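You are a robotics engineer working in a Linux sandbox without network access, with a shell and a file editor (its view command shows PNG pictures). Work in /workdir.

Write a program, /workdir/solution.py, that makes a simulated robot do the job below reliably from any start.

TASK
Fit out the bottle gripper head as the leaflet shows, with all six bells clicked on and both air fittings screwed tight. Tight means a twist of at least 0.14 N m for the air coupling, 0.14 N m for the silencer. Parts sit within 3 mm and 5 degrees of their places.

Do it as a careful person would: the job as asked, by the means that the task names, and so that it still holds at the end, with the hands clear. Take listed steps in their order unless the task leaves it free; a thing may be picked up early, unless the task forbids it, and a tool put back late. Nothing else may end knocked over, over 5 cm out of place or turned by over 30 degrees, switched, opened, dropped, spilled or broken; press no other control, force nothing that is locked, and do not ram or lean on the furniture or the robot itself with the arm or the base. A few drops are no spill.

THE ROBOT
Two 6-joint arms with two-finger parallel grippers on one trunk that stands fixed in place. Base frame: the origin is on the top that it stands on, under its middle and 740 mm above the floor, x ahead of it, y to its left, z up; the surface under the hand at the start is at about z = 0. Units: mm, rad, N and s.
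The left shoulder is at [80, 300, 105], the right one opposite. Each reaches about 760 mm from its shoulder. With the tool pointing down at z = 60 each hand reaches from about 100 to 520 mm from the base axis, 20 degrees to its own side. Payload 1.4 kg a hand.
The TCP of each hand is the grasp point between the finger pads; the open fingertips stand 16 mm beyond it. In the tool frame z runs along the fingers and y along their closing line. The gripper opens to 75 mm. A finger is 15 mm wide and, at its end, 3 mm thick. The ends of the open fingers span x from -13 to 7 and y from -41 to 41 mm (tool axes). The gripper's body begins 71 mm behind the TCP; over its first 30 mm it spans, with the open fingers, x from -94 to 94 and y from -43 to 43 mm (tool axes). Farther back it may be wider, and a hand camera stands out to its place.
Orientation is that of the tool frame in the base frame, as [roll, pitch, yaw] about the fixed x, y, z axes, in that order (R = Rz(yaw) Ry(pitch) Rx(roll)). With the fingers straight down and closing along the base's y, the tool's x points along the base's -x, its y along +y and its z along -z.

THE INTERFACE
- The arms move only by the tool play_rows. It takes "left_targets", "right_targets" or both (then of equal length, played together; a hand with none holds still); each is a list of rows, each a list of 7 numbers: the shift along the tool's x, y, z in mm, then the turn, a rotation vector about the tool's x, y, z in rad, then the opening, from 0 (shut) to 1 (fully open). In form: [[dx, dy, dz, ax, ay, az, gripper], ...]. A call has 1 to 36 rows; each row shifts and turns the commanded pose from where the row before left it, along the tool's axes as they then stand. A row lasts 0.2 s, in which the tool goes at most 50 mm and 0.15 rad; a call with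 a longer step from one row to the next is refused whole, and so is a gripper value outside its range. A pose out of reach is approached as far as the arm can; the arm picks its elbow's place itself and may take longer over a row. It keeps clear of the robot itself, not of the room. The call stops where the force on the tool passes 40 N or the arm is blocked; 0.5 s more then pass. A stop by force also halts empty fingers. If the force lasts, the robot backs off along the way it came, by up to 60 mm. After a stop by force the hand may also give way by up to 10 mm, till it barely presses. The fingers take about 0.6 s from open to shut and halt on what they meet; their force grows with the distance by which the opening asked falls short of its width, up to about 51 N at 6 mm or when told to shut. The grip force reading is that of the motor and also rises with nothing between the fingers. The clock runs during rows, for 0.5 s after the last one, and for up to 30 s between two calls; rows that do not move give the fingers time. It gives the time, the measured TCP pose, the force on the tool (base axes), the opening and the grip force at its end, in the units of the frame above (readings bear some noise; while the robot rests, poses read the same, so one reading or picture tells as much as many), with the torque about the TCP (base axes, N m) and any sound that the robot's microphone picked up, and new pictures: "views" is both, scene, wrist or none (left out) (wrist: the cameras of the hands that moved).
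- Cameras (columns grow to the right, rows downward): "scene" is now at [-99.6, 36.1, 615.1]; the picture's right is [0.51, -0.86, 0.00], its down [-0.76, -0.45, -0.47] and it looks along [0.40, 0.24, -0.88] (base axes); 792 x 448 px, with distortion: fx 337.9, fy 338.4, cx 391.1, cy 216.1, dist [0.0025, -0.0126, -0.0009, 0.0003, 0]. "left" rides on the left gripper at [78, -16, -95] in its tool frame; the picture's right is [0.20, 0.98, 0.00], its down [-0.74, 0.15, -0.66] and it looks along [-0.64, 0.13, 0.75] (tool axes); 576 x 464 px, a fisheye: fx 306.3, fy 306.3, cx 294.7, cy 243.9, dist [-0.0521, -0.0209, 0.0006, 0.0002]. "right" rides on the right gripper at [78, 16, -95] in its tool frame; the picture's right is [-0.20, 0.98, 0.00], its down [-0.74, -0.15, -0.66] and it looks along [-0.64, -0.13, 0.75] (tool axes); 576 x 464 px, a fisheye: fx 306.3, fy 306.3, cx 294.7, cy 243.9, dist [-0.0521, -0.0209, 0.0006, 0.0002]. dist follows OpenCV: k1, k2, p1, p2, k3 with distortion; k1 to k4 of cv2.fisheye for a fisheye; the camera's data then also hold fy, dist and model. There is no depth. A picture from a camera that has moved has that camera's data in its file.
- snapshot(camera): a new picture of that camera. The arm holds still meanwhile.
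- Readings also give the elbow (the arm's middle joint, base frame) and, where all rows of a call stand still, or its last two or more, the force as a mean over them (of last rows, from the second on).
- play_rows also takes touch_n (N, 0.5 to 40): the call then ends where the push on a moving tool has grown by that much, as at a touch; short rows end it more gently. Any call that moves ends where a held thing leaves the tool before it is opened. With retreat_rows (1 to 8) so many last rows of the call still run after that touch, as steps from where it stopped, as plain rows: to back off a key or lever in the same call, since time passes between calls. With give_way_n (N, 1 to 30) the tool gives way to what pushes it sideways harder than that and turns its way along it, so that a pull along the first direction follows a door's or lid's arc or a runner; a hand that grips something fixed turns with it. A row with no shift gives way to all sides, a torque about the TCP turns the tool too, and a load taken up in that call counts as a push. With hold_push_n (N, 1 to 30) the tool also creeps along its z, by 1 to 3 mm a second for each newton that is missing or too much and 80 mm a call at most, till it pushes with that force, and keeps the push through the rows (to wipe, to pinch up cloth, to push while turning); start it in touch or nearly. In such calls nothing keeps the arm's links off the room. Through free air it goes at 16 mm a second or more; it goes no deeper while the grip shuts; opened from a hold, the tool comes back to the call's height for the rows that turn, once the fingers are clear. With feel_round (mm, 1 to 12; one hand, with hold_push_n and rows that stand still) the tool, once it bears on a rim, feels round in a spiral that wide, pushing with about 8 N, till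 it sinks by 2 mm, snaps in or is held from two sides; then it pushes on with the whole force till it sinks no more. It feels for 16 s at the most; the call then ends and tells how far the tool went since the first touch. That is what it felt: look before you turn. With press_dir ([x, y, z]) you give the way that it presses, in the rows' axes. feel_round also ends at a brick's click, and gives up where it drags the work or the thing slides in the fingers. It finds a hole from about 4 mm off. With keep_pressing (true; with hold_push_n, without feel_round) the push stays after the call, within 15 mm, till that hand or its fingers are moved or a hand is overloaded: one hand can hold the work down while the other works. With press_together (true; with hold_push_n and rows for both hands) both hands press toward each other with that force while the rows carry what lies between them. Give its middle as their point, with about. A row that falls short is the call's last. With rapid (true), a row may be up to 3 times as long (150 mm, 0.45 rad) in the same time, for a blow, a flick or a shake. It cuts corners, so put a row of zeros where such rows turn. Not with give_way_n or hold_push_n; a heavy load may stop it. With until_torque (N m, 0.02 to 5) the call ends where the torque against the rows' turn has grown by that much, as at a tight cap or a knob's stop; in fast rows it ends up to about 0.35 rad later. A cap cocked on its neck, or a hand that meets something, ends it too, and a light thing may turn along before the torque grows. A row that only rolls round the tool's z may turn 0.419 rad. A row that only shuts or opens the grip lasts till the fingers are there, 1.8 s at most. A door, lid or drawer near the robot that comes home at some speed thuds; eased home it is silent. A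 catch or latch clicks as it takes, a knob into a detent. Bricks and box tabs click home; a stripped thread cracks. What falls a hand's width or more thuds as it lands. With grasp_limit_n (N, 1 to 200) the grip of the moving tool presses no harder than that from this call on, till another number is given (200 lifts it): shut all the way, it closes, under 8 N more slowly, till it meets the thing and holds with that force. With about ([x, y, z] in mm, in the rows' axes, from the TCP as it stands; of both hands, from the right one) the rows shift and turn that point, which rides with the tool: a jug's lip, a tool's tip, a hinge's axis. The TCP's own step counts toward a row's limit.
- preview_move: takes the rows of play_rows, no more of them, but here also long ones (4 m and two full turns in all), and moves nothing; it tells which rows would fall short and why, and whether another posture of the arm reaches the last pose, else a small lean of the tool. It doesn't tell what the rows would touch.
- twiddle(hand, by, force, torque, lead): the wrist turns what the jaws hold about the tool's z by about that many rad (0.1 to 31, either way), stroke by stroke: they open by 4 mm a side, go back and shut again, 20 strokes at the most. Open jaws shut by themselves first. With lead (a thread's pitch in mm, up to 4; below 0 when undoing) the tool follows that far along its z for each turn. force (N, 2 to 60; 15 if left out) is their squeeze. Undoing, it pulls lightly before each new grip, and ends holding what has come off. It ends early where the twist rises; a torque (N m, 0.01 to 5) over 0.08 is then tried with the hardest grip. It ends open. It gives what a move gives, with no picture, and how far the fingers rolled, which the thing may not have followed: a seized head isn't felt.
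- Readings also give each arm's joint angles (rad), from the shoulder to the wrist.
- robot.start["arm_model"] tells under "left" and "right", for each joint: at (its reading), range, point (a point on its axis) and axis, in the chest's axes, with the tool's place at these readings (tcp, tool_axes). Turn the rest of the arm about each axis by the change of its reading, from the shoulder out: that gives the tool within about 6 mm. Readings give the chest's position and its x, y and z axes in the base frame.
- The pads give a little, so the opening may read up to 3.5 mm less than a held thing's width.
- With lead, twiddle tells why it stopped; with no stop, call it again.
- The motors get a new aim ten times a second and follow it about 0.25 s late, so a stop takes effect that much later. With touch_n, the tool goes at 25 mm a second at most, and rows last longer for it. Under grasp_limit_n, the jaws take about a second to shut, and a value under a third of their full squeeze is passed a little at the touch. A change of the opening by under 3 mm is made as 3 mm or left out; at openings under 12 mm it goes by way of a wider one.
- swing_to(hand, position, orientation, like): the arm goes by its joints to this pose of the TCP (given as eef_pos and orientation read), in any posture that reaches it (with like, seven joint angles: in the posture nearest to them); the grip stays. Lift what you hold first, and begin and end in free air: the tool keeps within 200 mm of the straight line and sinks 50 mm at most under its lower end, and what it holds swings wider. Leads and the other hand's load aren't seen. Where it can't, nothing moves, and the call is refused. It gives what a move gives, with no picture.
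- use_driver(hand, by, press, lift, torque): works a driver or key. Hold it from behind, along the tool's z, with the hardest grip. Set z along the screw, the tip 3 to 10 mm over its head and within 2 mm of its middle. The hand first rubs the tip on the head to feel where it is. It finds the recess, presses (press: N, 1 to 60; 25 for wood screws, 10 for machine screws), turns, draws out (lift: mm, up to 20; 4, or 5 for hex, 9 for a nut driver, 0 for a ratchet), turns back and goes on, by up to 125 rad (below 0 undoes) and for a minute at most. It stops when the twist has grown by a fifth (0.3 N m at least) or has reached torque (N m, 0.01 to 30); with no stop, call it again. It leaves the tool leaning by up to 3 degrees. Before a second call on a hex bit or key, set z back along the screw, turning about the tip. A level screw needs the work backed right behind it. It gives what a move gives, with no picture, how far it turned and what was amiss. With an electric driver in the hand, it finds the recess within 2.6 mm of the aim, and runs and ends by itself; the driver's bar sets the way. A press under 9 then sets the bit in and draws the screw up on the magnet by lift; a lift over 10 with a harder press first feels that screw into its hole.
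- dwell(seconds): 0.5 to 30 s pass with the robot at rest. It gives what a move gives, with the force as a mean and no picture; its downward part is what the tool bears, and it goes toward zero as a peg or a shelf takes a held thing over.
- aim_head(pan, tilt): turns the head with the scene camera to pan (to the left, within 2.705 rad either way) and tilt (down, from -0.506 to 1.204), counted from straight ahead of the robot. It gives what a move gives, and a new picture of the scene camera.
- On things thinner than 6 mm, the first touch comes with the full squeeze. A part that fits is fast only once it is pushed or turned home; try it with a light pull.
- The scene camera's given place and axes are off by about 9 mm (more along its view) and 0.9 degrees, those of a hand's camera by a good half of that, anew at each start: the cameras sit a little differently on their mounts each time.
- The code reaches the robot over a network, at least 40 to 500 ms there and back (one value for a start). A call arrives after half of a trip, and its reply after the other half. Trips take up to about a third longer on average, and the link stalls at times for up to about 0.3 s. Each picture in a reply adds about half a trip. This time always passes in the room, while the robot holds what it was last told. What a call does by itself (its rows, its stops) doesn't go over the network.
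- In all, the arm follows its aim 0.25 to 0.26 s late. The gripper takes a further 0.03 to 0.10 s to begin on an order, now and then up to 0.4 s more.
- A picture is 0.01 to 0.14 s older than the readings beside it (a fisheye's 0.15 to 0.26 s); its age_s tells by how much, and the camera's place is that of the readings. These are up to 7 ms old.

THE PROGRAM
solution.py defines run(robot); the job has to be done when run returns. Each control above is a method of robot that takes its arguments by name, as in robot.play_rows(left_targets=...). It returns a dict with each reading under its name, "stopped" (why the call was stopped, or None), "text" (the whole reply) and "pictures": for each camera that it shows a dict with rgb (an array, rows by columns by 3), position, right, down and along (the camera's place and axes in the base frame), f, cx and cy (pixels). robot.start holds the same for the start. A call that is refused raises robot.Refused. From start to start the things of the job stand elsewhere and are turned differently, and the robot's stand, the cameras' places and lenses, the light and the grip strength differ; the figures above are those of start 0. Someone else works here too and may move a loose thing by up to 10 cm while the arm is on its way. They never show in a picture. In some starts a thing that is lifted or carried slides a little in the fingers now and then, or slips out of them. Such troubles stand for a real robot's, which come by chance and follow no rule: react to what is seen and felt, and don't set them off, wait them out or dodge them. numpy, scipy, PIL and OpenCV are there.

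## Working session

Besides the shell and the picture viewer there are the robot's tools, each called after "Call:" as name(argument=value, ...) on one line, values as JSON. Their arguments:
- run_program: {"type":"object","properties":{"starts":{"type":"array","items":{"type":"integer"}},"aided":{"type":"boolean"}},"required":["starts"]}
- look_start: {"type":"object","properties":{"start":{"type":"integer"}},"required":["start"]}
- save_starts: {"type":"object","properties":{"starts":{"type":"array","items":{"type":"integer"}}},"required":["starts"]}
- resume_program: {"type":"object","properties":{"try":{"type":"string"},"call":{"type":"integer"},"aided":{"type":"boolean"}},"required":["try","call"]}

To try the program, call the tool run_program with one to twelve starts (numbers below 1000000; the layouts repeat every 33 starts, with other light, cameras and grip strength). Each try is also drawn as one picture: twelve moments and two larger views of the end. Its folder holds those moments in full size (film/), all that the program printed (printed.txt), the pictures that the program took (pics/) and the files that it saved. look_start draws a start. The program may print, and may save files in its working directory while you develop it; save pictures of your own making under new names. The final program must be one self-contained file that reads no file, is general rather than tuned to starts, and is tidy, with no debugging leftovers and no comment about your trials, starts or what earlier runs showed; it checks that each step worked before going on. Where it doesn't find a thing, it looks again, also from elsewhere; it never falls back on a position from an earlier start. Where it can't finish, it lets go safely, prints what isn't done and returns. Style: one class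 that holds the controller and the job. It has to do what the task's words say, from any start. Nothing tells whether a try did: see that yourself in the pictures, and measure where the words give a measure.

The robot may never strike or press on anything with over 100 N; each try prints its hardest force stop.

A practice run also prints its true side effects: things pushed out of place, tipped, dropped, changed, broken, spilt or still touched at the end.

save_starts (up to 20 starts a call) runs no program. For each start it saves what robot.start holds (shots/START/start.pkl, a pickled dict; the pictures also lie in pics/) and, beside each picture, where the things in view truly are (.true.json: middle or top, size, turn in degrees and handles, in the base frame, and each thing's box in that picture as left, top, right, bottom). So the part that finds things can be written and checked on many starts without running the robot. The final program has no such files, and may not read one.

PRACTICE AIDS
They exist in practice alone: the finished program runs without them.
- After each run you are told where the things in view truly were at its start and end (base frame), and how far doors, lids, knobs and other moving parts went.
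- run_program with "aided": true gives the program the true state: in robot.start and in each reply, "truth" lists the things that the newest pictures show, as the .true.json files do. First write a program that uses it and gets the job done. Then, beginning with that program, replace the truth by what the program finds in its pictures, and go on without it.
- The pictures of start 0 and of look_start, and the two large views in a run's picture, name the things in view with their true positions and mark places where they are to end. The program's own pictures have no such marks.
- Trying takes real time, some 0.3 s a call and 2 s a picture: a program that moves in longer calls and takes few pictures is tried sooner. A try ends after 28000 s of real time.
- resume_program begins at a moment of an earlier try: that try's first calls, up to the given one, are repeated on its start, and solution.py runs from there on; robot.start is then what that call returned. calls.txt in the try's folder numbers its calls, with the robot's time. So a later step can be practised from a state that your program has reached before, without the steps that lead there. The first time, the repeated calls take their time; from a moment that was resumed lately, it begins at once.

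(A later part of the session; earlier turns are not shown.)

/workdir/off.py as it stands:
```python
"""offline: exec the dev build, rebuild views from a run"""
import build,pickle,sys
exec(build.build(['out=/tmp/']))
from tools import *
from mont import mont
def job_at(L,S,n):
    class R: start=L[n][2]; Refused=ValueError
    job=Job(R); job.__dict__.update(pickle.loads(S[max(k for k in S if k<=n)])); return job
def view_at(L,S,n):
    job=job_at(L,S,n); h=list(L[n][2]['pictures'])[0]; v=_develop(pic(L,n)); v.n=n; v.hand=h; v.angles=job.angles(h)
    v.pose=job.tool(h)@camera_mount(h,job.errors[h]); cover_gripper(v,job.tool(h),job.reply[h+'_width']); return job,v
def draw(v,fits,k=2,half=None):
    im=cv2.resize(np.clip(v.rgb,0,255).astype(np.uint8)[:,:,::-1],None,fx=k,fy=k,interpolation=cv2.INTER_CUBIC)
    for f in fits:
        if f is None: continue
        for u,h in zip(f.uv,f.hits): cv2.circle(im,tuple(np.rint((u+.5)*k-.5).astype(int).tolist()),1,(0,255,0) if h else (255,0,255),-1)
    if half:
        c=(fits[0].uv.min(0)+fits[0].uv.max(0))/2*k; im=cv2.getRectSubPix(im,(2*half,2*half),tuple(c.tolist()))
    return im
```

```bash
cd /workdir; cat src/d_room.py src/z_run.py build.py dev.py
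```

```text
# ---------------------------------------------------------------- room to move


def gripper_balls(hand, width):
    """Balls (x, y, z, r) in the tool's frame that fill the fingers, their housing and the camera."""
    balls = []
    for z, count in ((14, 3), (8, 3), (1, 4), (-8, 4), (-18, 4), (-30, 4), (-42, 4), (-55, 4)):
        back, thickness = (np.interp(-z, -FINGER[:, 0], FINGER[:, k]) for k in (1, 2))
        r = thickness / 2
        balls += [(x, s * (width / 2 + r), z, r) for x in np.linspace(back + r, FINGER_FRONT - r, count) for s in (1, -1)]
    balls += [(x, y, -84, 17) for x in np.linspace(-77, -4, 4) for y in (-29, 0, 29)]
    balls += [(x, -SIDE[hand] * y, z, r) for x, y, z, r in ((85, 16, -103, 18), (55, 11, -111, 12), (25, 6, -117, 12))]
    return np.array(balls + [(-44, 0, -130, 38), (-44, 0, -166, 40)], float)


def part_balls(kind):
    points = np.vstack([ring[::2] for ring in hoops(kind, 2.0)])
    return np.column_stack([points, np.full(len(points), 3.5)])


def moved(T, balls):
    centres = carry(T, balls[:, :3])
    return np.concatenate([centres, np.broadcast_to(balls[:, 3:], centres.shape[:-1] + (1,))], -1)


def arm_balls(hand, q, shares=(0.5, 0.75, 1.0)):
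    """Balls (..., n, 4) along the forearm, at these shares of its length; negative ones on the upper arm."""
    base, elbow, pitch = (T[..., :3, 3] for T in links(hand, q)[:3])
    centres = np.stack([elbow + abs(t) * ((pitch if t > 0 else base) - elbow) for t in shares], -2)
    return np.concatenate([centres, np.full(centres.shape[:-1] + (1,), 45.0)], -1)


def part_posts(kind, T):
    """Posts (x, y, r, top) that hold a part."""
    if standing(T):
        tubes = [(0, 0, z1, r) for body in SHAPE[kind] for r, _, _, z1 in body.tubes]
        return moved(T, np.array(tubes, float))[:, [0, 1, 3, 2]]
    radius, height = PART[kind].radius, PART[kind].height
    posts = moved(T, np.array([(0, 0, z, radius + 2) for z in (0.15 * height, 0.5 * height, 0.85 * height)]))[:, [0, 1, 3, 2]]
    return posts + [0, 0, 0, radius]


def outside(*gaps):
    """Distance from a shape, given how far a point is beyond each of its faces; negative inside."""
    return np.sqrt(sum(np.maximum(gap, 0) ** 2 for gap in gaps)) + np.minimum(np.max(np.broadcast_arrays(*gaps), 0), 0)


def clearance(room, balls):
    """The least distance between each set of balls (sets, n, 4) and the things in the room. The table
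    counts only for the large balls, since fingertips and parts are meant to come down to it."""
    balls = balls.astype(np.float32)
    p, r = balls[..., :3], balls[..., 3]
    x, y, z = np.moveaxis(carry(inverse(room.plate), p), -1, 0)
    least = np.minimum(outside(abs(x) - PLATE_HALF[0], abs(y) - PLATE_HALF[1], z - PLATE_TOP), np.where(r > 5, z, 99))
    x, y, z = np.moveaxis(carry(inverse(room.leaflet), p), -1, 0)
    sine, cosine = np.sin(LEAFLET_LEAN), np.cos(LEAFLET_LEAN)
    least = np.minimum(least, np.max([z * sine - x * cosine, abs(y) - LEAFLET_HALF, z - LEAFLET_LENGTH * cosine,
                                      x - LEAFLET_LENGTH * sine - 30], 0) - 6)
    low, high = p.min((0, 1)) - 70, p.max((0, 1)) + 70
    for x, y, radius, top in room.posts.astype(np.float32):
        if low[0] - radius < x < high[0] + radius and low[1] - radius < y < high[1] + radius and top > low[2]:
            least = np.minimum(least, outside(np.hypot(p[..., 0] - x, p[..., 1] - y) - radius, p[..., 2] - top))
    for ball in room.balls.astype(np.float32):
        if ((low - ball[3] < ball[:3]) & (ball[:3] < high + ball[3])).all():
            least = np.minimum(least, np.linalg.norm(p - ball[:3], axis=-1) - ball[3] - 15)
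    return (least - r).min(-1)


def leaning(yaw, lean):
    """Tool pose(s) with the pads' point at the origin, pointing down but for a lean toward yaw."""
    return hinge(2, yaw) @ hinge(1, np.pi - np.asarray(lean)) @ pose((0, 0, -PAD))


def between(A, B, step, turn=0.13):
    """Poses along the straight way from A to B, without A."""
    spin = twist(inverse(A) @ B)[3:]
    count = int(max(np.linalg.norm(B[:3, 3] - A[:3, 3]) / step, np.linalg.norm(spin) / turn)) + 1
    share = np.arange(1, count + 1)[:, None] / count
    poses = A @ pose(turn=share * spin)
    poses[:, :3, 3] += share * (B[:3, 3] - A[:3, 3])
    return list(poses)


def joint_line(hand, a, b):
    """Joint angles along the straight way from a to b, a row apart, without a."""
    tools = links(hand, np.linspace(a, b, 21))[-1]
    steps = twist(inverse(tools[:-1]) @ tools[1:])
    count = int(20 * max(np.linalg.norm(steps[:, :3], axis=1).max() / 44, np.linalg.norm(steps[:, 3:], axis=1).max() / 0.135)) + 1
    return np.linspace(a, b, count + 1)[1:]


def wide_open(kind):
    return min(PART[kind].width + 22, FULL_OPENING)


def standing(T):
    return tilt(T) < 0.3


def grip_point(kind, T):
    return carry(T, (0, 0, PART[kind].grip[0 if standing(T) else 1]))


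def lying_grips(kind, T, leans):
    """Tool poses (..., leans, 2) across the axis of lying part(s), from its top's side and from its foot's."""
    heading = np.arctan2(T[..., 1, 2], T[..., 0, 2])[..., None, None] + [np.pi, 0]
    tools = leaning(heading, np.asarray(leans)[:, None])
    tools[..., :3, 3] += (T @ [0, 0, PART[kind].grip[1], 1])[..., None, None, :3]
    return tools


def set_downs(kind, in_hand, spots, yaws, lean):
    """Tool poses (spots, yaws) at which a part that is held like this just touches the table."""
    tools = leaning(yaws, lean) + np.zeros((len(spots), 1, 1, 1))
    part_pose = tools @ in_hand
    tools[..., :2, 3] += spots[:, None, :2] - (part_pose @ [0, 0, PART[kind].grip[1], 1])[..., :2]
    tools[..., 2, 3] -= carry(part_pose[0, 0], np.vstack(hoops(kind)))[:, 2].min()
    return tools




def run(robot):
    Job(robot).work()
"""build.py [final] [exp=file] [from=run:call]"""
import sys,glob,pickle,zlib,base64
def build(args):
    src=''.join(open(f).read() for f in sorted(glob.glob('/workdir/src/*.py')))
    if 'final' in args: return ''.join(l for l in src.splitlines(True) if not l.rstrip().endswith('#dev'))
    o=dict(a.split('=') for a in args if '=' in a); first,state=0,''
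    if 'from' in o:
        r,c=o['from'].split(':'); first=int(c); S=pickle.load(open(glob.glob(f'/workdir/runs/{r}*/log.pkl')[0],'rb'))[1]
        if first not in S: print(sorted(S))
        state=base64.b64encode(zlib.compress(S[first])).decode()
    src+=f'\n_FIRST={first}\n_STATE={state!r}\n_OUT={o.get("out","")!r}\n'+open('/workdir/dev.py').read()
    if 'exp' in o: src+=open('/workdir/'+o['exp']).read()
    return src
if __name__=='__main__':
    s=build(sys.argv[1:]); compile(s,'solution.py','exec'); open('/workdir/solution.py','w').write(s)


# ================= development hooks =================
import pickle as _pk, time as _tm, base64 as _b64, zlib as _zl, os as _os, traceback as _tb
np.set_printoptions(precision=2, suppress=True, linewidth=190)
_LOG = []
_N = [_FIRST]
_VIEW = [None]
_FITS = []
def say(*a):
    print(f'[{_N[0]}]', *a, flush=True)
def _flush():
    v = _VIEW[0]
    if v is not None and _FITS:
        im = cv2.resize(np.clip(v.rgb, 0, 255).astype(np.uint8)[:, :, ::-1], None, fx=2, fy=2, interpolation=cv2.INTER_CUBIC)
        for uv, hits, score in _FITS:
            if score < .45: continue
            for u, h in zip(uv, hits):
                cv2.circle(im, tuple(np.rint((u + .5) * 2 - .5).astype(int).tolist()), 1, (0, 255, 0) if h else (255, 0, 255), -1)
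            cv2.putText(im, '%.2f' % score, tuple((uv.mean(0) * 2).astype(int).tolist()), 0, .5, (255, 255, 0), 1)
        cv2.imwrite(f'{_OUT}fit{v.n:04d}.jpg', im, [1, 80])
    _FITS.clear()
_develop = develop
def develop(p):
    _flush(); v = _develop(p); v.n = _N[0]; _VIEW[0] = v; return v
_locate = locate
def locate(view, *a):
    f = _locate(view, *a)
    if f is not None: _FITS.append((f.uv, f.hits, f.score))
    return f
class Spy:
    def __init__(s, r): s.r = r; s.start = r.start; s.Refused = r.Refused; s.keep('start', {}, r.start)
    def keep(s, name, k, rep):
        d = {a: b for a, b in rep.items() if a != 'pictures'}
        d['pictures'] = {c: {a: b for a, b in p.items() if a != 'rgb'} for c, p in (rep.get('pictures') or {}).items()}
        _LOG.append((_N[0], name, k, d))
    def __getattr__(s, name):
        def f(**k):
            _N[0] += 1
            rep = getattr(s.r, name)(**k); s.keep(name, k, rep)
            if rep.get('stopped'): say('stopped:', rep['stopped'])
            return rep
        return f
_STATES = {}
def checkpoint(job):
    _STATES[_N[0]] = _pk.dumps({k: v for k, v in job.__dict__.items() if k not in ('robot', 'reply')})
def run(robot):
    job = Job(Spy(robot)); t = _tm.process_time(); t0 = _tm.time()
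    if _STATE: job.__dict__.update(_pk.loads(_zl.decompress(_b64.b64decode(_STATE))))
    try:
        (globals().get('experiment') or Job.work)(job)
    except Exception:
        print(_tb.format_exc())
    finally:
        _flush()
        _pk.dump((_LOG, _STATES), open(_OUT + 'log.pkl', 'wb'))
        say('cpu %.0f wall %.0f sim %.0f' % (_tm.process_time() - t, _tm.time() - t0, job.reply['time']))
def things(job):
    for k in PART: say(k,[(*t.pose[:3,3].round().astype(int).tolist(),int(np.degrees(tilt(t.pose))),int(t.distance)) for t in job.things if t.kind==k])
def arms(job,h):
    e=job.errors[h]; s=np.sqrt(np.diag(job.doubt[h])); k=np.r_[[57.3]*6,1,1,1,[57.3]*3,1,1,1,[57.3]*7]
    say(h,e*k,'\n   +-',s*k)
def rep(job,h,T,tag=''):
    r=job.reply; t=job.tool(h)
    say('  ',tag,'off',t[:3,3]-T[:3,3],np.degrees(twist(t@inverse(T))[3:]),'F',r[h+'_wrist_force'],'M',r[h+'_torque'],'w',r[h+'_width'],r[h+'_finger_force'],{k:v for k,v in r.items() if 'sound' in k or 'heard' in k})
```

```bash
cd /workdir; cat src/e_job.py
```

```text
# ---------------------------------------------------------------- the job


class Job:
    """The controller of both arms, what it knows of the table, and the leaflet's steps.

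    A step that goes amiss raises RuntimeError; the part is then let go, looked for and tried again."""

    def __init__(self, robot):
        self.robot, self.reply = robot, robot.start
        self.errors = {hand: ARM_MEAN.copy() for hand in SIDE}
        self.doubt = {hand: np.diag(ARM_SPREAD ** 2) for hand in SIDE}
        self.sightings = {hand: [] for hand in SIDE}
        self.opening = {hand: FULL_OPENING for hand in SIDE}
        self.head_error = np.eye(4)
        self.plate = self.leaflet = self.table = self.held = self.working = None
        self.things, self.stages, self.fitted = [], [0] * 6, []
        self.random = np.random.default_rng(0)

    # ------------------------------------------------------------ moving

    def reading(self, hand):
        return pose(self.reply[hand + "_eef_pos"], Rotation.from_euler("xyz", self.reply[hand + "_orientation"]).as_rotvec())

    def angles(self, hand):
        read = np.delete(self.reply[hand + "_joint angles"], 2)
        exact = joints(hand, self.reading(hand))
        return exact if abs(exact - read).max() < 0.03 else read

    def tool(self, hand):
        """Where the tool truly is."""
        return true_tool(hand, self.angles(hand), self.errors[hand])

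    def aim(self, hand, T):
        """The joint readings at which the tool truly has the pose(s) T."""
        true = joints(hand, inverse(footing(hand, self.errors[hand])) @ T)
        return true - sagging(hand, true - self.errors[hand][:6], self.errors[hand])

    def play(self, hand, poses=(), rest=0, **options):
        """Plays rows through poses as the arm reads them, then rests; tells why it stopped, if it did."""
        path = [self.reading(hand), *poses]
        steps = [twist(inverse(A) @ B) for A, B in zip(path, path[1:])] + [np.zeros(6)] * rest
        rows = [[*step.tolist(), self.opening[hand] / FULL_OPENING] for step in steps]
        for first in range(0, len(rows), 36):
            self.reply = self.robot.play_rows(**{hand + "_targets": rows[first:first + 36]}, **options)
            if self.reply["stopped"]:
                break
        return self.reply["stopped"]

    def glide(self, hand, targets, step=25.0, **options):
        """Goes through true poses in straight lines; tells why it stopped, if it did."""
        q = self.aim(hand, np.array(targets))
        if leeway(q).min() < 0:
            raise RuntimeError("a pose is out of reach")
        poses = [self.reading(hand)]
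        for T in links(hand, q)[-1]:
            poses += between(poses[-1], T, step)
        return self.play(hand, poses[1:], **options)

    def move(self, hand, targets, step=25.0):
        """Glides through free air."""
        if self.glide(hand, targets, step):
            raise RuntimeError("a move was stopped: " + self.reply["stopped"])

    def settle(self, hand, T, tolerance=0.6):
        """Makes up for what the soft joints fall short of a pose."""
        for _ in range(3):
            miss = twist(inverse(self.tool(hand)) @ T)
            if max(np.linalg.norm(miss[:3]), 50 * np.linalg.norm(miss[3:])) > tolerance:
                self.move(hand, [T])

    def grip(self, hand, opening, squeeze=200):
        """Opens or shuts the fingers and tells how wide they stand."""
        self.opening[hand] = min(opening, FULL_OPENING)
        self.play(hand, rest=1, grasp_limit_n=squeeze)
        return self.reply[hand + "_width"]

    def rise(self, hand):
        """Lifts the tool to its cruising height."""
        T = self.tool(hand)
        if T[2, 3] < CRUISING - 10:
            self.move(hand, self.ascents(hand, T[None], 0, 0.04)[0, 3:], 35)

    def swing(self, hand, goal):
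        """Goes to joint angles at cruising height: straight, or tucked in where something is in the way."""
        self.rise(hand)
        start = self.angles(hand)
        first, last = (np.r_[q[0], TUCKED[1:5], q[5]] for q in (start, goal))
        routes = [[goal], [(start + goal + first + last) / 4, goal], [(first + last) / 2, goal], [first, last, goal]]
        best, room = None, self.room(hand) if self.plate is not None else None
        for route in routes if room else routes[-1:]:
            q = np.vstack([joint_line(hand, a, b) for a, b in zip([start] + route, route)])
            gap = np.inf
            if room:
                balls = self.balls(hand, true_tool(hand, q, self.errors[hand]), q)
                gap = min(clearance(room, balls).min(), (balls[..., 2] - balls[..., 3]).min() - 55)
            if best is None or gap > best[0] + 2:
                best = gap, q
            if gap > 18:
                break
        if self.play(hand, links(hand, best[1])[-1]):
            raise RuntimeError("a swing was stopped: " + self.reply["stopped"])

    def park(self):
        if self.working:
            self.swing(self.working, PARKED)
            self.working = None

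    def take_over(self, hand):
        """Lets this hand work, calibrated, with the other one out of the way."""
        if self.working != hand:
            self.park()
            self.working = hand
        if len(self.sightings[hand]) < 8:
            self.calibrate(hand)

    def approach(self, hand, T, straight, level):
        """Goes over a pose and comes down to one of the levels of its ascent."""
        path = self.ascents(hand, T[None], straight)[0]
        self.swing(hand, self.aim(hand, path[-1]))
        self.move(hand, path[level:-1][::-1], 30)

    # ------------------------------------------------------------ room to move

    def room(self, hand, without=None, socket=None):
        """What this hand has to keep clear of, leaving out one loose thing and one socket or port."""
        on_plate = [*FEET]
        for place, stage in zip(SOCKETS, self.stages):
            if place is not socket:
                on_plate += [(*place[:2], 23, RIM_TOP)] + [(*place[:2], r, top) for r, top in ((7, 70), (19, 73), (27, 96))[:stage]]
        on_plate += [(*place[:2], 16, 88 if kind in self.fitted else STUD_TOP) for kind, place in PORTS.items() if place is not socket]
        posts = np.array(on_plate, float)
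        posts[:, :2] = posts[:, :2] @ self.plate[:2, :2].T + self.plate[:2, 3]
        loose = [part_posts(thing.kind, thing.pose) for thing in self.things if thing is not without]
        other = "left" if hand == "right" else "right"
        return Record(plate=self.plate, leaflet=self.leaflet, posts=np.vstack([posts, STAND, *loose]),
                      balls=arm_balls(other, PARKED, (-1, -0.7, -0.35, 0, 0.35)))

    def balls(self, hand, T, q, opening=None):
        """The hand, what it holds and its forearm, at tool poses and joint angles."""
        own = gripper_balls(hand, max(self.opening[hand], self.reply[hand + "_width"]) if opening is None else opening)
        if self.held:
            own = np.vstack([own, moved(self.held.pose, part_balls(self.held.kind))])
        return np.concatenate([moved(T, own), arm_balls(hand, q)], -2)

    def ascents(self, hand, T, straight, margin=LEEWAY):
        """Six levels from each tool pose up to cruising height: three straight up, the others drawn
        toward the shoulder as far as the arm's length demands."""
        z = T[:, 2, 3]
        look, top = np.maximum(LOOKING - z, straight), np.maximum(CRUISING - z, straight)
        path = np.repeat(T[:, None], 6, 1)
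        path[:, :, 2, 3] += np.column_stack([0 * z, 0 * z + straight / 2, 0 * z + straight, look, (look + top) / 2, top])
        inward = unit((shoulder(hand) - T[:, :3, 3])[:, :2])
        short = np.nonzero(np.broadcast_to(np.arange(6) > 2, path.shape[:2]))
        for _ in range(16):
            still = leeway(self.aim(hand, path[short])) < margin + 0.04
            short = short[0][still], short[1][still]
            if not still.any():
                break
            path[short[0], short[1], :2, 3] += 10 * inward[short[0]]
        return path

    def rate(self, hand, T, opening, room, straight):
        """The cost of coming down to each tool pose; infinite where there is no reach or no room."""
        cost = np.full(len(T), np.inf)
        near = np.flatnonzero(leeway(self.aim(hand, T)) > LEEWAY)
        if len(near):
            path = self.ascents(hand, T[near], straight)
            q = self.aim(hand, path.reshape(-1, 4, 4)).reshape(-1, 6, 6)
            reached = leeway(q).min(1) > LEEWAY
            near, path, q = near[reached], path[reached], q[reached]
        if len(near):
            gap = clearance(room, self.balls(hand, path.reshape(-1, 4, 4), q.reshape(-1, 6), opening)).reshape(-1, 6).min(1)
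            lean = np.arccos(-T[near, 2, 2].clip(-1, 1)) * np.sign(T[near, 2, 0] * -1)
            cost[near] = (np.where(gap > 3, np.maximum(15 - gap, 0) / 6, np.inf) ** 2 + ((lean - 0.12) / 0.35) ** 2
                          + (np.maximum(0.3 - leeway(q[:, :3]).min(1), 0) / 0.15) ** 2
                          + (q[:, 0, 5] / 1.8) ** 2 + ((q[:, 0, 4] - np.pi / 2) / 0.6) ** 2)
        return cost

    # ------------------------------------------------------------ seeing

    def plate_edges(self):
        return plate_model(self.stages, self.fitted)

    def look(self, hand):
        """A picture of this hand's camera, with the fingers taken out."""
        self.play(hand, rest=1, views="wrist")
        view, width = develop(self.reply["pictures"][hand]), self.reply[hand + "_width"]
        view.hand, view.angles = hand, self.angles(hand)
        if not self.held and sum(s.angles is None for s in self.sightings[hand]) < 6:
            fit = locate(view, finger_model(width), inverse(camera_mount(hand, self.errors[hand])), spread(4.5, 0.4))
            if fit and fit.score > 0.8:
                self.learn(hand, None, fit)
        view.pose = self.tool(hand) @ camera_mount(hand, self.errors[hand])
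        cover_gripper(view, self.tool(hand), width)
        return view

    def see_plate(self, view):
        """Finds the plate in a hand camera's picture, learns from it, and gives its pose as seen from there."""
        hand, free = view.hand, view.free.copy()
        if self.held:
            cover_part(view.free, view, self.held.kind, self.tool(hand) @ self.held.pose, 5)

        def expected(errors):
            return inverse(true_tool(hand, view.angles, errors) @ camera_mount(hand, errors)) @ self.plate

        guess, lever = expected(self.errors[hand]), inverse(self.plate) @ self.tool(hand)
        J = np.column_stack([twist(inverse(guess) @ expected(self.errors[hand] + 1e-4 * d)) / 1e-4 for d in np.eye(22)])
        covariance = 2 * J @ self.doubt[hand] @ J.T + seen_from(lever, spread(1.2, 0.35))
        fit = locate(view, self.plate_edges(), guess, covariance)
        view.free = free
        if not fit or fit.count < 120 or fit.score < 0.5 or fit.surprise > 6:
            return None
        self.learn(hand, view.angles, fit, seen_from(lever, spread(0.35, 0.1)))
        view.pose = self.tool(hand) @ camera_mount(hand, self.errors[hand])
        return view.pose @ fit.pose

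    def learn(self, hand, angles, fit, noise=spread(0.5, 0.3)):
        """Adds a sighting of the plate at these joint angles, or of the fingers, and fits the arm's errors anew."""
        covariance = inverse(fit.information + inverse(spread(30, 10)))
        self.sightings[hand].append(Record(angles=angles, undo=inverse(fit.pose @ untwist(covariance @ fit.pull)),
                                           whiten=inverse(np.linalg.cholesky(covariance + noise))))
        sightings = self.sightings[hand]
        of_plate = np.array([s.angles is not None for s in sightings])
        q = np.array([PARKED if s.angles is None else s.angles for s in sightings])
        undo, whiten = np.array([s.undo for s in sightings]), np.array([s.whiten for s in sightings])

        def misses(x):
            errors = ARM_MEAN + x * ARM_SPREAD
            in_tool = np.where(of_plate[:, None, None], inverse(true_tool(hand, q, errors)) @ self.plate, np.eye(4))
            return np.einsum("nij,nj->ni", whiten, twist(undo @ inverse(camera_mount(hand, errors)) @ in_tool))

        x = (self.errors[hand] - ARM_MEAN) / ARM_SPREAD
        for robust in (0, 1, 1):
            r = misses(x)
            J = np.stack([(misses(x + 1e-3 * d) - r) / 1e-3 for d in np.eye(22)], -1)
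            weight = 1 / (1 + robust * (r ** 2).sum(1) / 15)
            normal = np.einsum("n,nij,nik->jk", weight, J, J) + np.eye(22)
            x = x - np.linalg.solve(normal, np.einsum("n,nij,ni->j", weight, J, r) + x)
        self.errors[hand], self.doubt[hand] = ARM_MEAN + x * ARM_SPREAD, inverse(normal) * np.outer(ARM_SPREAD, ARM_SPREAD)

    def calibrate(self, hand):
        """Looks at the plate from postures as unlike each other as may be."""
        draw, count = self.random.uniform, 3000
        spots = carry(self.plate, draw((-40, -110, RIM_TOP), (40, 110, RIM_TOP), (count, 3)))
        bearing = np.arctan2(*(spots - shoulder(hand))[:, 1::-1].T)
        T = leaning(bearing + draw(-1.5, 1.5, count), draw(-0.15, 0.7, count))
        sight = (T @ camera_mount(hand, ARM_MEAN))[:, :3]
        distance = draw(150, 420, count)
        T[:, :3, 3] += spots - sight[..., 3] - unit(sight[..., 2] - 0.35 * sight[..., 1]) * distance[:, None]
        q = self.aim(hand, T)
        usable = np.flatnonzero((leeway(q) > 0.15) & (T[:, 2, 3] > CRUISING - 5))
        if len(usable):
            usable = usable[clearance(self.room(hand), self.balls(hand, T[usable], q[usable])) > 40]
        q, distance = q[usable], distance[usable]
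        novelty, seen = 1 / (1 + abs(q[:, 5]) + abs(q[:, 4] - np.pi / 2)), 0
        for turn in range(12 if len(q) else 0):
            best = np.argmax(novelty / distance ** 1.3)
            self.swing(hand, q[best])
            view = self.look(hand)
            if self.see_plate(view) is not None:
                seen += 1
                self.survey(view)
            if seen == 6:
                return
            apart = np.linalg.norm((q - q[best]) * [1.5, 1, 1, 1, 1.5, 0.7], axis=1)
            novelty = np.minimum(novelty, apart) if turn else apart
        raise RuntimeError(f"the {hand} hand's camera does not find the plate")

    def overlook(self, pan, pitch=1.1):
        """A picture of the scene camera, with the arms taken out, set right by the plate where that shows."""
        self.reply = self.robot.aim_head(pan=float(pan), tilt=pitch)
        view = develop(self.reply["pictures"]["scene"])
        given, view.hand = view.pose, None
        view.pose = given @ self.head_error
        for hand in SIDE:
            cover_balls(view, arm_balls(hand, self.angles(hand), np.linspace(-1.4, 1.1, 21)))
            cover_balls(view, moved(self.tool(hand), gripper_balls(hand, FULL_OPENING)))
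        if self.plate is None:
            fit = find_plate(view)
            if fit and fit.score > 0.55:
                T = given @ fit.pose
                self.plate = hinge(2, np.arctan2(T[1, 0], T[0, 0]), T[:3, 3] * [1, 1, 0])
        else:
            fit = locate(view, self.plate_edges(), inverse(view.pose) @ self.plate, spread(4, 0.4))
        if fit and fit.score > 0.55 and fit.count > 300:
            view.pose = self.plate @ inverse(fit.pose)
            self.head_error = inverse(given) @ view.pose
        return view

    def find_workplace(self):
        """Parks both arms and finds the plate, the leaflet and the parts."""
        for self.working in SIDE:
            self.swing(self.working, PARKED)
        self.working = None
        for pan in self.reply["head pan, tilt"][0], 0.0, 0.6, -0.6, 1.2, -1.2:
            view = self.overlook(pan, 0.95)
            fit = self.plate is not None and find_leaflet(view, self.plate)
            if fit and fit.score > 0.5:
                self.leaflet = view.pose @ fit.pose
                self.survey(view)
                self.scan()
                known = [middle(thing) for thing in self.things if thing.kind in LAYERS]
                known += [*map(shoulder, SIDE), *carry(self.leaflet, leaflet_corners()[2:])]
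                self.table = cv2.convexHull(np.float32(known)[:, :2].copy())
                return
        raise RuntimeError("the plate and its leaflet are not to be seen")

    def scan(self):
        """Looks over the table to both sides of the plate."""
        for pan in np.arctan2(self.plate[1, 3], self.plate[0, 3] + 100) + np.array([0.55, -0.55]):
            self.survey(self.overlook(pan))

    def survey(self, view):
        """Brings the list of loose things up to date with what a picture shows."""
        free, eye = view.free.copy(), view.pose[:3, 3]
        board = carry(self.leaflet, leaflet_corners())
        board = np.vstack([np.linspace(board[k], board[k - 1], 12) for k in range(4)])
        ahead = carry(inverse(view.pose), board)[:, 2] > 0
        if ahead.sum() > 2:
            cv2.fillPoly(view.free.view(np.uint8), [np.rint(pixels(view, board[ahead])).astype(np.int32)], 0)
        for kind, T in self.mounted() + ([(self.held.kind, self.tool(view.hand) @ self.held.pose)] if self.held else []):
            if carry(inverse(view.pose), T[:3, 3])[2] > 0:
                cover_part(view.free, view, kind, T, 4)
        masks, reach = colour_masks(view), 400 if view.hand else 1200
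        coloured = np.any(list(masks.values()), 0)
        left_over = {kind: mask.copy() for kind, mask in masks.items()}
        for place in PORTS.values():
            for mask in left_over.values():
                cover(mask, pixels(view, carry(self.plate, place + hoops("sleeve")[0] * [1, 1, 6] + [0, 0, 26])), 2)

        def note(thing, fit):
            distance = np.linalg.norm(fit.pose[:3, 3] - eye)
            if distance < 1.5 * thing.distance or np.linalg.norm(fit.pose[:3, 3] - thing.pose[:3, 3]) > 12:
                thing.pose, thing.distance, thing.seen = fit.pose, distance, self.reply["time"]
            for mask in left_over.values():
                cover_part(mask, view, thing.kind, fit.pose)

        for thing in sorted(self.things, key=lambda thing: np.linalg.norm(thing.pose[:3, 3] - eye)):
            mark = carry(thing.pose, (0, 0, PART[thing.kind].mark[0]))
            uv = pixels(view, mark + self.random.uniform(-0.5, 0.5, (60, 3)) * PART[thing.kind].mark[1])
            shown = lookup(view.free, uv)
            if np.linalg.norm(mark - eye) > reach or shown.mean() < 0.5:
                continue
            room = self.room("left", thing)
            fit = fit_part(view, thing.kind, thing.pose, on_table(thing.pose, 6), room)
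            if fit and fit.score > 0.6:
                note(thing, fit)
            elif shown.all() and not lookup(coloured, uv).any() and not blocked(room, mark[None], eye)[0]:
                self.things = [other for other in self.things if other is not thing]
        for kind in ("bell", "coupling", "sleeve", "pin", "silencer"):
            height, radius = PART[kind].mark
            for _ in range(2):
                count = len(self.things)
                for centre, area in blobs(left_over[kind], 15):
                    mark = ground(view, centre, height)[0]
                    distance = np.linalg.norm(mark - eye)
                    share = area / (np.pi * (view.focal[0] * radius / distance) ** 2)
                    if distance < reach and 0.3 < share < 6 and self.on_bench(mark):
                        twin = min(self.things, key=lambda thing: np.linalg.norm(middle(thing) - mark), default=None)
                        room = self.room("left", twin if twin and twin.kind == kind else None)
                        fit = identify(view, kind, centre, 5 + 0.4 * radius * max(share - 1, 0), room)
                        if fit and fit.score > 0.62:
                            self.things = [thing for thing in self.things if thing.kind != kind
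                                           or np.linalg.norm(middle(thing) - carry(fit.pose, (0, 0, PART[kind].height / 2))) > 28]
                            self.things.append(Record(kind=kind, distance=np.inf, tries=0))
                            note(self.things[-1], fit)
                if len(self.things) == count:
                    break
        view.free = free

    def on_bench(self, point):
        """Whether a point lies in the work area, beside the plate."""
        x, y, _ = carry(inverse(self.plate), point)
        return -330 < x < 460 and abs(y) < 680 and (abs(x) > PLATE_HALF[0] or abs(y) > PLATE_HALF[1])

    def mounted(self):
        """Kind and pose of all that sits on the plate."""
        places = [(kind, place) for place, stage in zip(SOCKETS, self.stages) for kind in LAYERS[:stage]]
        places += [(kind, PORTS[kind]) for kind in self.fitted]
        return [(kind, self.plate @ pose(place + [0, 0, PART[kind].seat])) for kind, place in places]
```

```bash
cd /workdir; cat src/f_job.py; for f in x2.py x3.py x4.py q4.py; do echo "#### $f"; cat $f; done
```

```text
    def see_held(self, view):
        """Measures how the part lies in the fingers; it may have slid or swung since it was gripped."""
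        kind, tool = self.held.kind, self.tool(view.hand)
        pads = inverse(self.held.pose) @ pose((0, 0, PAD))
        squash = min(self.reply[view.hand + "_width"] / PART[kind].width, 1) if kind == "sleeve" else 1
        firm, slid = (fit_part(view, kind, tool @ self.held.pose, seen_from(pads, covariance), squash=squash)
                      for covariance in (spread(0.8, 0.6), spread([4, 0.8, 4], [1, 7, 1])))
        fit = max(filter(None, (firm, slid)), key=lambda fit: fit.score + 0.05 * (fit is firm), default=None)
        for f in (firm, slid): f and say('  held', round(f.score, 2), f.count, twist(inverse(pads) @ inverse(self.held.pose) @ inverse(tool) @ f.pose @ pads) * [1, 1, 1, 57, 57, 57])  #dev
        if not fit or fit.score < 0.5:
            return False
        self.held.pose = inverse(tool) @ fit.pose
        return True

    # ------------------------------------------------------------ planning

    def cheapest(self, hand, T, opening, room, straight):
        """For tool poses (..., choices, 4, 4): the cost and pose of the best choice."""
        cost = self.rate(hand, T.reshape(-1, 4, 4), opening, room, straight).reshape(T.shape[:-2])
        return cost.min(-1), np.take_along_axis(T, cost.argmin(-1)[..., None, None, None], -3)[..., 0, :, :]

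    def grips(self, hand, thing):
        """For each lean, the cost and tool pose of the best grip on a thing."""
        if standing(thing.pose):
            T = pose(grip_point(thing.kind, thing.pose)) @ leaning(YAWS, LEANS[:, None])
        else:
            T = lying_grips(thing.kind, thing.pose, LEANS)
        cost, T = self.cheapest(hand, T, wide_open(thing.kind), self.room(hand, thing), 14)
        return cost + 3 * (hand != self.working) + 4 * thing.tries, T

    def fits(self, hand, kind, place):
        """For each lean, the cost and tool pose of the best way to seat a part in its place."""
        facts = PART[kind]
        T = pose(carry(self.plate, place + [0, 0, facts.seat + facts.grip[0]])) @ leaning(YAWS, LEANS[:, None])
        cost, T = self.cheapest(hand, T, facts.width + 10, self.room(hand, socket=place), facts.depth + 13)
        return np.where((LEANS > -0.3) & (LEANS < 0.6), cost, np.inf), T

    def open_places(self, kind):
        if kind in PORTS:
            return [PORTS[kind]] * (kind not in self.fitted)
        return [place for place, stage in zip(SOCKETS, self.stages) if stage == LAYERS.index(kind)]

    def free_spots(self, thing, hands):
        """Free places on the table that suit these hands best."""
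        spots = np.array([(x, y, 0.0) for x in range(100, 540, 25) for y in range(-450, 451, 25)
                          if cv2.pointPolygonTest(self.table, (x, y), False) > 0])
        gap = clearance(self.room(hands[0], thing), np.insert(spots, 3, 0, 1)[:, None]) - PART[thing.kind].radius
        awkward = sum(abs(np.linalg.norm(spots - shoulder(hand), axis=1) - 370) for hand in hands) - 2 * np.minimum(gap, 90)
        return spots[[k for k in np.argsort(awkward) if gap[k] > 25][:40]]

    def plan(self, kind):
        """The cheapest next carry of such a part: to its place if it can, or else to a better spot."""
        fits = {hand: [(place, *self.fits(hand, kind, place)) for place in self.open_places(kind)] for hand in SIDE}
        grips = [(hand, thing, *self.grips(hand, thing)) for thing in self.things if thing.kind == kind for hand in SIDE]
        plans = []
        for hand, thing, cost, T in grips:
            for place, fit_cost, goal in fits[hand] if standing(thing.pose) else ():
                k = np.argmin(cost + fit_cost)
                total = cost[k] + fit_cost[k] - np.linalg.norm(goal[k, :3, 3] - shoulder(hand)) / 40
                plans.append(Record(cost=total, hand=hand, thing=thing, grip=T[k], place=place, goal=goal[k]))
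        if not any(np.isfinite(plan.cost) for plan in plans):
            seating = {hand: np.min([cost for _, cost, _ in fits[hand]], 0) for hand in SIDE}
            for hand, thing, cost, T in sorted(grips, key=lambda grip: grip[2].min())[:2]:
                if np.isfinite(cost.min()):
                    plans += self.plans_aside(hand, thing, cost, T, seating)
        return min((plan for plan in plans if np.isfinite(plan.cost)), key=lambda plan: plan.cost, default=None)

    def plans_aside(self, hand, thing, grip_cost, grip, seating):
        """Ways to set a thing down where it can be seated from; one that lies is stood up, or first laid ready."""
        kind, opening, plans = thing.kind, wide_open(thing.kind), []
        mounter = min(SIDE, key=lambda other: seating[other].min())
        spots = self.free_spots(thing, [hand, mounter])
        onward = np.full(len(spots), 40.0)
        for other in SIDE:
            leans = np.isfinite(seating[other])
            if leans.any():
                yaws = np.arctan2(*(spots - shoulder(other))[:, 1::-1].T)[:, None, None] + [-1, -0.5, 0, 0.5, 1]
                T = pose(spots + [0, 0, PART[kind].grip[0]])[:, None, None] @ leaning(yaws, LEANS[leans, None])
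                cost = self.cheapest(other, T, opening, self.room(other, thing), 14)[0]
                onward = np.minimum(onward, (cost + seating[other][leans]).min(1))
        onward += 60 * (np.linalg.norm((spots - middle(thing))[:, :2], axis=1) < 40) * standing(thing.pose)
        room = self.room(hand, thing)
        ready = self.free_spots(thing, [hand])[:20]
        for k in [k for k in np.argsort(grip_cost) if np.isfinite(grip_cost[k])]:
            in_hand = inverse(grip[k]) @ thing.pose
            tilts = tilt(leaning(0.0, LEANS) @ in_hand)
            if tilts.min() < (0.6 if kind == "pin" else 0.3):
                T = set_downs(kind, in_hand, spots, YAWS[::2], LEANS[np.argmin(tilts)])
                cost = self.rate(hand, T.reshape(-1, 4, 4), opening, room, 14).reshape(T.shape[:2]) + onward[:, None]
            elif len(plans) < 2:
                T = set_downs(kind, in_hand, ready, YAWS, LEANS[k])
                again = lying_grips(kind, T @ in_hand, LEANS[-1:])[:, :, 0, 0]
                cost = 50 + sum(self.rate(hand, A.reshape(-1, 4, 4), opening, room, 14) for A in (T, again))
            else:
                continue
            plans.append(Record(cost=grip_cost[k] + cost.min(), hand=hand, thing=thing, grip=grip[k], place=None,
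                                goal=T.reshape(-1, 4, 4)[cost.argmin()]))
            if standing(thing.pose) and sum(np.isfinite(plan.cost) for plan in plans) == 2:
                break
        return plans

    # ------------------------------------------------------------ handling

    def pick(self, hand, thing, T):
        """Looks at a thing from close by and takes it with about this tool pose; False if it is elsewhere."""
        kind, facts, planned = thing.kind, PART[thing.kind], thing.pose
        self.opening[hand] = wide_open(kind)
        self.approach(hand, T, 14, 3)
        view = self.look(hand)
        self.survey(view)
        fit = fit_part(view, kind, thing.pose, on_table(thing.pose, 6), self.room(hand, thing))
        say('  pick', kind, fit and (round(float(fit.score), 2), fit.pose[:3, 3], fit.pose[:3, 3] - planned[:3, 3]))  #dev
        if not fit or fit.score < 0.6 or np.linalg.norm(fit.pose[:3, 3] - planned[:3, 3]) > 15:
            return False
        thing.pose = fit.pose
        turn = 0 if standing(planned) else np.angle((fit.pose[:2, 2] @ [1, 1j]) / (planned[:2, 2] @ [1, 1j]))
        T = hinge(2, turn, grip_point(kind, thing.pose)) @ pose(-grip_point(kind, planned)) @ T
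        self.move(hand, [above(T, 14), above(T, 6)], 15)
        self.move(hand, [T])
        self.settle(hand, T, 2.0)
        width = self.grip(hand, facts.shut, facts.squeeze)
        say('  grip', width, self.reply[hand + '_finger_force'], twist(inverse(T) @ self.tool(hand)))  #dev
        in_hand = inverse(self.tool(hand)) @ thing.pose
        in_hand = in_hand @ hinge(2, np.arctan2(-in_hand[1, 0], in_hand[1, 1]))
        in_hand[1, 3] -= carry(inverse(self.tool(hand)), grip_point(kind, thing.pose))[1]
        self.held = Record(kind=kind, pose=in_hand)
        self.things = [other for other in self.things if other is not thing]
        self.move(hand, [above(self.tool(hand), 14)])
        return True

    def let_go(self, hand, spare, lift):
        """Opens the fingers so much wider than the part, and lifts them clear."""
        self.grip(hand, PART[self.held.kind].width + spare)
        self.held = None
        self.move(hand, [above(self.tool(hand), lift)])

    def put_down(self, hand, T):
        """Sets the held part on the table at about this tool pose."""
        kind = self.held.kind
        self.approach(hand, T, 14, 3)
        view = self.look(hand)
        self.see_held(view)
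        self.survey(view)
        T = above(T, -carry(T @ self.held.pose, np.vstack(hoops(kind)))[:, 2].min())
        self.move(hand, [above(T, 14), above(T, 6)], 15)
        self.glide(hand, [above(T, -2)], 4, touch_n=5)
        rep(self, hand, T, 'down')  #dev
        rest = self.tool(hand) @ self.held.pose
        if tilt(rest) < 0.7:
            rest = pose(rest[:3, 3] * [1, 1, 0])
        self.things.append(Record(kind=kind, pose=rest, distance=300.0, tries=0))
        self.let_go(hand, 20, 14)

    def line_up(self, hand, place, T):
        """Brings the held part over its place by eye; gives the tool's pose for the part seated."""
        facts = PART[self.held.kind]
        self.approach(hand, T, facts.depth + 13, 2)
        for _ in range(3):
            view = self.look(hand)
            plate = self.see_plate(view)
            say('  plate', plate is not None and carry(inverse(self.plate) @ plate, place + [0, 0, 50]) - place - [0, 0, 50])  #dev
            self.see_held(view)
            part_pose = righted(self.tool(hand) @ self.held.pose)
            part_pose[:3, 3] = carry(self.plate if plate is None else plate, place + [0, 0, facts.seat])
            T = part_pose @ inverse(self.held.pose)
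            miss = twist(inverse(self.tool(hand)) @ above(T, facts.depth + 13))
            say('  miss', miss * [1, 1, 1, 57, 57, 57])  #dev
            if np.linalg.norm(miss[:3]) < 8 and np.linalg.norm(miss[3:]) < 0.1:
                break
            self.move(hand, [above(T, facts.depth + 13)])
        for height in 8, 3:
            self.move(hand, [above(T, facts.depth + height)])
            rep(self, hand, T, 'over')  #dev
        return T
#### x2.py
def experiment(job):
    for kind in LAYERS:
      for n in range(2):
        checkpoint(job)
        p=job.plan(kind); h=p.hand; f=PART[kind]; say(kind,h,p.cost,p.thing.pose[:3,3],p.place,'lean',np.degrees(np.arccos(-p.grip[2,2])))
        job.take_over(h)
        if not job.pick(h,p.thing,p.grip): continue
        T=job.line_up(h,p.place,p.goal); rep(job,h,T,'over')
        for z in (f.depth-4,f.depth-12,8,3,0):
            job.glide(h,[above(T,z)],8); rep(job,h,T,z)
        if kind=='bell':
            for i in range(4):
                job.play(h,[above(job.reading(h),-2.5)]); rep(job,h,T,'push')
            say(job.reply['text'])
            job.play(h,[above(job.reading(h),6)]); rep(job,h,T,'back')
        job.grip(h,f.width+10); job.held=None; rep(job,h,T,'open')
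        job.stages[[s is p.place for s in SOCKETS].index(True)]+=1
        job.move(h,[above(T,f.depth+8)])
        v=job.look(h); plate=job.see_plate(v); S=plate@pose(p.place+[0,0,f.seat])
        room=job.room(h,socket=p.place); 
        if kind!='bell': room.posts=np.vstack([room.posts])
        fit=fit_part(v,kind,S,spread(1.5,2))
        say('seated',fit and (fit.score,twist(inverse(S)@fit.pose)*[1,1,1,57,57,57]))
        say([(t['name'] if 'name' in t else t) for t in []])
#### x3.py
def experiment(job):
    job.things=[t for t in job.things if not(t.kind=='coupling' and t.pose[0,3]<350)]
    job.table=cv2.convexHull(np.float32([middle(t)[:2] for t in job.things]+[(60,300),(60,-300)]))
    kind='coupling'
    for n in range(5):
        checkpoint(job)
        p=job.plan(kind); h=p.hand; f=PART[kind]; say(kind,h,p.cost,p.thing.pose[:3,3],p.place,'lean',np.degrees(np.arccos(-p.grip[2,2])),p.goal[:3,3],np.degrees(np.arccos(-p.goal[2,2])))
        job.take_over(h)
        if p.place is not None:
            p.grip=pose(grip_point(kind,p.thing.pose))@leaning(np.arctan2(p.grip[1,1],p.grip[0,1])-np.pi/2,0.); p.goal=pose(carry(job.plate,p.place+[0,0,f.seat+f.grip[0]]))@leaning(1.0,0.)
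        if not job.pick(h,p.thing,p.grip): continue
        if p.place is None: job.put_down(h,p.goal); continue
        T=job.line_up(h,p.place,p.goal)
        job.glide(h,[above(T,0)],4,touch_n=5); rep(job,h,T,'touch'); say(job.reply['text'][:300])
        job.T=T; checkpoint(job)
        job.look(h)
        break
#### x4.py
def experiment(job):
    h='left'; T=job.T; f=PART['coupling']
    axis=carry(job.plate,PORTS['coupling'])
    def turned(A,a): return hinge(2,a,axis)@pose(-axis)@A
    job.play(h,[above(job.reading(h),-4)]); rep(job,h,T,'press')
    A=job.tool(h); A[:2,3]=T[:2,3]; A[:3,:3]=T[:3,:3]
    for n in range(12):
        for k in range(1,5):
            job.glide(h,[above(turned(A,-.4*k),-1.)]); rep(job,h,turned(T,-.4*k),f'{n} {k}')
            if job.reply.get('heard'): break
        if job.reply.get('heard'): say(job.reply['heard'])
        if abs(job.reply[h+'_torque'][2])>.9: break
        z=job.tool(h)[2,3]
        job.grip(h,36)
        A[2,3]=z
        job.glide(h,[turned(A,a) for a in (-1.2,-.8,-.4,0)]); job.glide(h,[A])
        if n in (0,3,7): job.look(h)
        job.grip(h,0); rep(job,h,T,'regrip')
        A[2,3]=job.tool(h)[2,3]
    job.look(h)
#### q4.py
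exec(open('off.py').read())
L,S=load('010')
def shape(p):
    R,H,r1,z1,r2,z2,r3,z3,r4,z4=p
    return [solid(GREEN,[(R,0,.3,H)],[(R,.3),(R,H)],[(R,2,R,H-2)]),
      solid(YELLOW,[(r1,0,H,z1),(r2,0,z1,z2),(r3,0,z2,z3),(r4,0,z3,z4)],[(r1,H),(r1,z1),(r3,z2),(r3,z3),(r4,z4)],[(r1,H+1,r1,z1-1),(r2,z1+1,r2,z2-1),(r3,z2+.5,r3,z3-.5),(r4,z3+1,r4,z4-1)])]
D=[]
for n in (36,52,68):
    job,v=view_at(L,S,n); t=[t for t in job.things if t.kind=='coupling'][0]
    T=t.pose.copy(); T[2,3]=.5 if n==68 else 14; 
    f=fit_part(v,'coupling',T,on_table(T,6)); T=f.pose.copy(); T[2,3]=.5 if n==68 else 14; T[:2,3]-=(f.pose[2,3]-T[2,3])*(v.pose[:2,3]-T[:2,3])/(v.pose[2,3]-T[2,3])
    D.append((v,T,seen_from(inverse(T)@pose(T[:3,3]),spread([2,2,.3],[.3,.3,4]))))
for n,m in ((44,36),(60,52),(76,68),(80,68)):
    job,v=view_at(L,S,n); j0=job_at(L,S,m+3); H=inverse(j0.tool('left'))@D[(36,52,68).index(m)][1]; H[1,3]=0
    T=job.tool('left')@H; D.append((v,T,seen_from(inverse(H)@pose((0,0,8)),spread([2,.5,2],[.5,3,.5]))))
def score(p,show=False):
    SHAPE['coupling']=shape(p); tot=0; ims=[]
    for v,T,C in D:
        f=_locate(v,part_model('coupling'),inverse(v.pose)@T,C) if show else refine(v,part_model('coupling'),inverse(v.pose)@T,C,start=ST[id(v)],reaches=(2.5,1.5))
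        if show: ST[id(v)]=f.pose
        uv,nn,c,_=imaged(v,part_model('coupling'),f.pose); g,s=nearest_edges(v,uv,nn,c,2)
        tot+=(np.exp(-(g/.7)**2)*(s>4)).mean()-.004*f.surprise**2
        if show: print(round(f.score,2),round(f.surprise,1),twist(inverse(T)@v.pose@f.pose)*[1,1,1,57,57,57]); ims.append(draw(v,[f],3,190))
    if show: mont(ims,4,'v/a.png')
    return tot
ST={}; p=np.array([13.4,22,6.5,28,4.3,35,5.5,39,4.3,44.5])
for step in (.5,.3,.15):
    score(p,True); b=score(p)
    for it in range(2):
      for i in range(len(p)):
        for s in (step,-step):
            while True:
                q=p.copy(); q[i]+=s*(2 if i%2 else 1); c=score(q)
                if c>b: p,b=q,c
                else: break
    print(p,b)
score(p,True)
```

```bash
cd /workdir; cat off.py tools.py crop.py mont.py fake.py; ls runs runs/010*; ls start0/pics
```

```text
"""offline: exec the dev build, rebuild views from a run"""
import build,pickle,sys
exec(build.build(['out=/tmp/']))
from tools import *
from mont import mont
def job_at(L,S,n):
    class R: start=L[n][2]; Refused=ValueError
    job=Job(R); job.__dict__.update(pickle.loads(S[max(k for k in S if k<=n)])); return job
def view_at(L,S,n):
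    job=job_at(L,S,n); h=list(L[n][2]['pictures'])[0]; v=_develop(pic(L,n)); v.n=n; v.hand=h; v.angles=job.angles(h)
    v.pose=job.tool(h)@camera_mount(h,job.errors[h]); cover_gripper(v,job.tool(h),job.reply[h+'_width']); return job,v
def draw(v,fits,k=2,half=None):
    im=cv2.resize(np.clip(v.rgb,0,255).astype(np.uint8)[:,:,::-1],None,fx=k,fy=k,interpolation=cv2.INTER_CUBIC)
    for f in fits:
        if f is None: continue
        for u,h in zip(f.uv,f.hits): cv2.circle(im,tuple(np.rint((u+.5)*k-.5).astype(int).tolist()),1,(0,255,0) if h else (255,0,255),-1)
    if half:
        c=(fits[0].uv.min(0)+fits[0].uv.max(0))/2*k; im=cv2.getRectSubPix(im,(2*half,2*half),tuple(c.tolist()))
    return im
import glob,pickle,cv2,numpy as np,os
def rundir(r): return glob.glob(f'/workdir/runs/{r}*')[0]
def load(r):
    d=rundir(r); L,S=pickle.load(open(d+'/log.pkl','rb'))
    files=sorted(glob.glob(d+'/pics/*.png'),key=lambda f:int(os.path.basename(f).split('_')[0]))
    pics=[(n,c,p) for n,name,k,rep in L[1:] for c,p in rep['pictures'].items()]
    for (n,c,p),f in zip(pics[::-1],files[::-1]):
        assert c in f,(n,c,f); p['file']=f
    return {n:(name,k,rep) for n,name,k,rep in L},S
def pic(L,n):
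    p=dict(list(L[n][2]['pictures'].values())[0]); p['rgb']=cv2.imread(p['file'])[:,:,::-1].copy(); return p
import sys,os
from tools import *
from mont import mont
run=rundir(sys.argv[1]); cols=int(sys.argv[2]); mode=sys.argv[3]; L,_=load(sys.argv[1])
ims=[]
for n in sys.argv[4:]:
    raw=n.endswith('r'); n=int(n.rstrip('r'))
    f=f'{run}/fit{n:04d}.jpg'
    im=cv2.imread(f) if os.path.exists(f) and not raw else cv2.resize(pic(L,n)['rgb'][:,:,::-1],None,fx=2,fy=2,interpolation=cv2.INTER_CUBIC)
    if mode=='c': im=im[200:600,370:770].copy()
    elif mode=='m': im=cv2.resize(im[60:760,200:960],None,fx=.6,fy=.6,interpolation=cv2.INTER_AREA)
    else: im=cv2.resize(im,None,fx=.5,fy=.5,interpolation=cv2.INTER_AREA)
    cv2.putText(im,str(n),(3,16),0,.6,(0,255,255),2); ims.append(im)
mont(ims,cols,'/workdir/v/a.png')
import sys,cv2,numpy as np,glob
def mont(files,cols,out,scale=1):
    ims=[cv2.imread(f) if isinstance(f,str) else f for f in files]
    H=max(i.shape[0] for i in ims);W=max(i.shape[1] for i in ims)
    o=[]
    for f,i in zip(files,ims):
        z=np.zeros((H,W,3),np.uint8); z[:i.shape[0],:i.shape[1]]=i
        if isinstance(f,str): cv2.putText(z,f.split('/')[-1][:-4],(3,14),0,.5,(0,255,255),1)
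        o.append(z)
    while len(o)%cols:o.append(o[0]*0)
    m=np.vstack([np.hstack(o[k:k+cols]) for k in range(0,len(o),cols)])
    if scale!=1: m=cv2.resize(m,None,fx=scale,fy=scale,interpolation=cv2.INTER_AREA if scale<1 else cv2.INTER_CUBIC)
    cv2.imwrite(out,m)
if __name__=='__main__':
    mont(sys.argv[3:],int(sys.argv[1]),'/workdir/v/a.png',float(sys.argv[2]))
"""a kinematic dry run: no errors, start pictures only"""
import pickle,sys,numpy as np
exec(open('/workdir/solution.py').read())
s=pickle.load(open('shots/5/start.pkl','rb'))
class R:
    Refused=ValueError
    start=s
    def __init__(me): me.s=dict(s)
    def play_rows(me,**k):
        for h in SIDE:
            if h+'_targets' in k:
                T=pose(me.s[h+'_eef_pos'],Rotation.from_euler('xyz',me.s[h+'_orientation']).as_rotvec())
                for r in k[h+'_targets']:
                    assert np.linalg.norm(r[:3])<=50 and np.linalg.norm(r[3:6])<=.15,r
                    T=T@untwist(np.array(r[:6]))
                me.s[h+'_eef_pos']=T[:3,3]; me.s[h+'_orientation']=Rotation.from_matrix(T[:3,:3]).as_euler('xyz'); me.s[h+'_joint angles']=np.insert(joints(h,T),2,0)
                print(h,len(k[h+'_targets']),T[:3,3],joints(h,T))
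        me.s['stopped']=None
        return dict(me.s)
    def aim_head(me,**k): return dict(me.s)
_OUT='/tmp/'
run(R())
runs:
002_start1
004_start5
005_start5
006_start5
007_start5
008_start5
009_start5
010_start5
011_start5

runs/010_start5:
calls.txt
film
film.png
fit0036.jpg
fit0044.jpg
fit0052.jpg
fit0060.jpg
fit0068.jpg
fit0076.jpg
log.pkl
pics
printed.txt
solution.py
000_left.json
000_left.png
000_right.json
000_right.png
000_scene.json
000_scene.png
```

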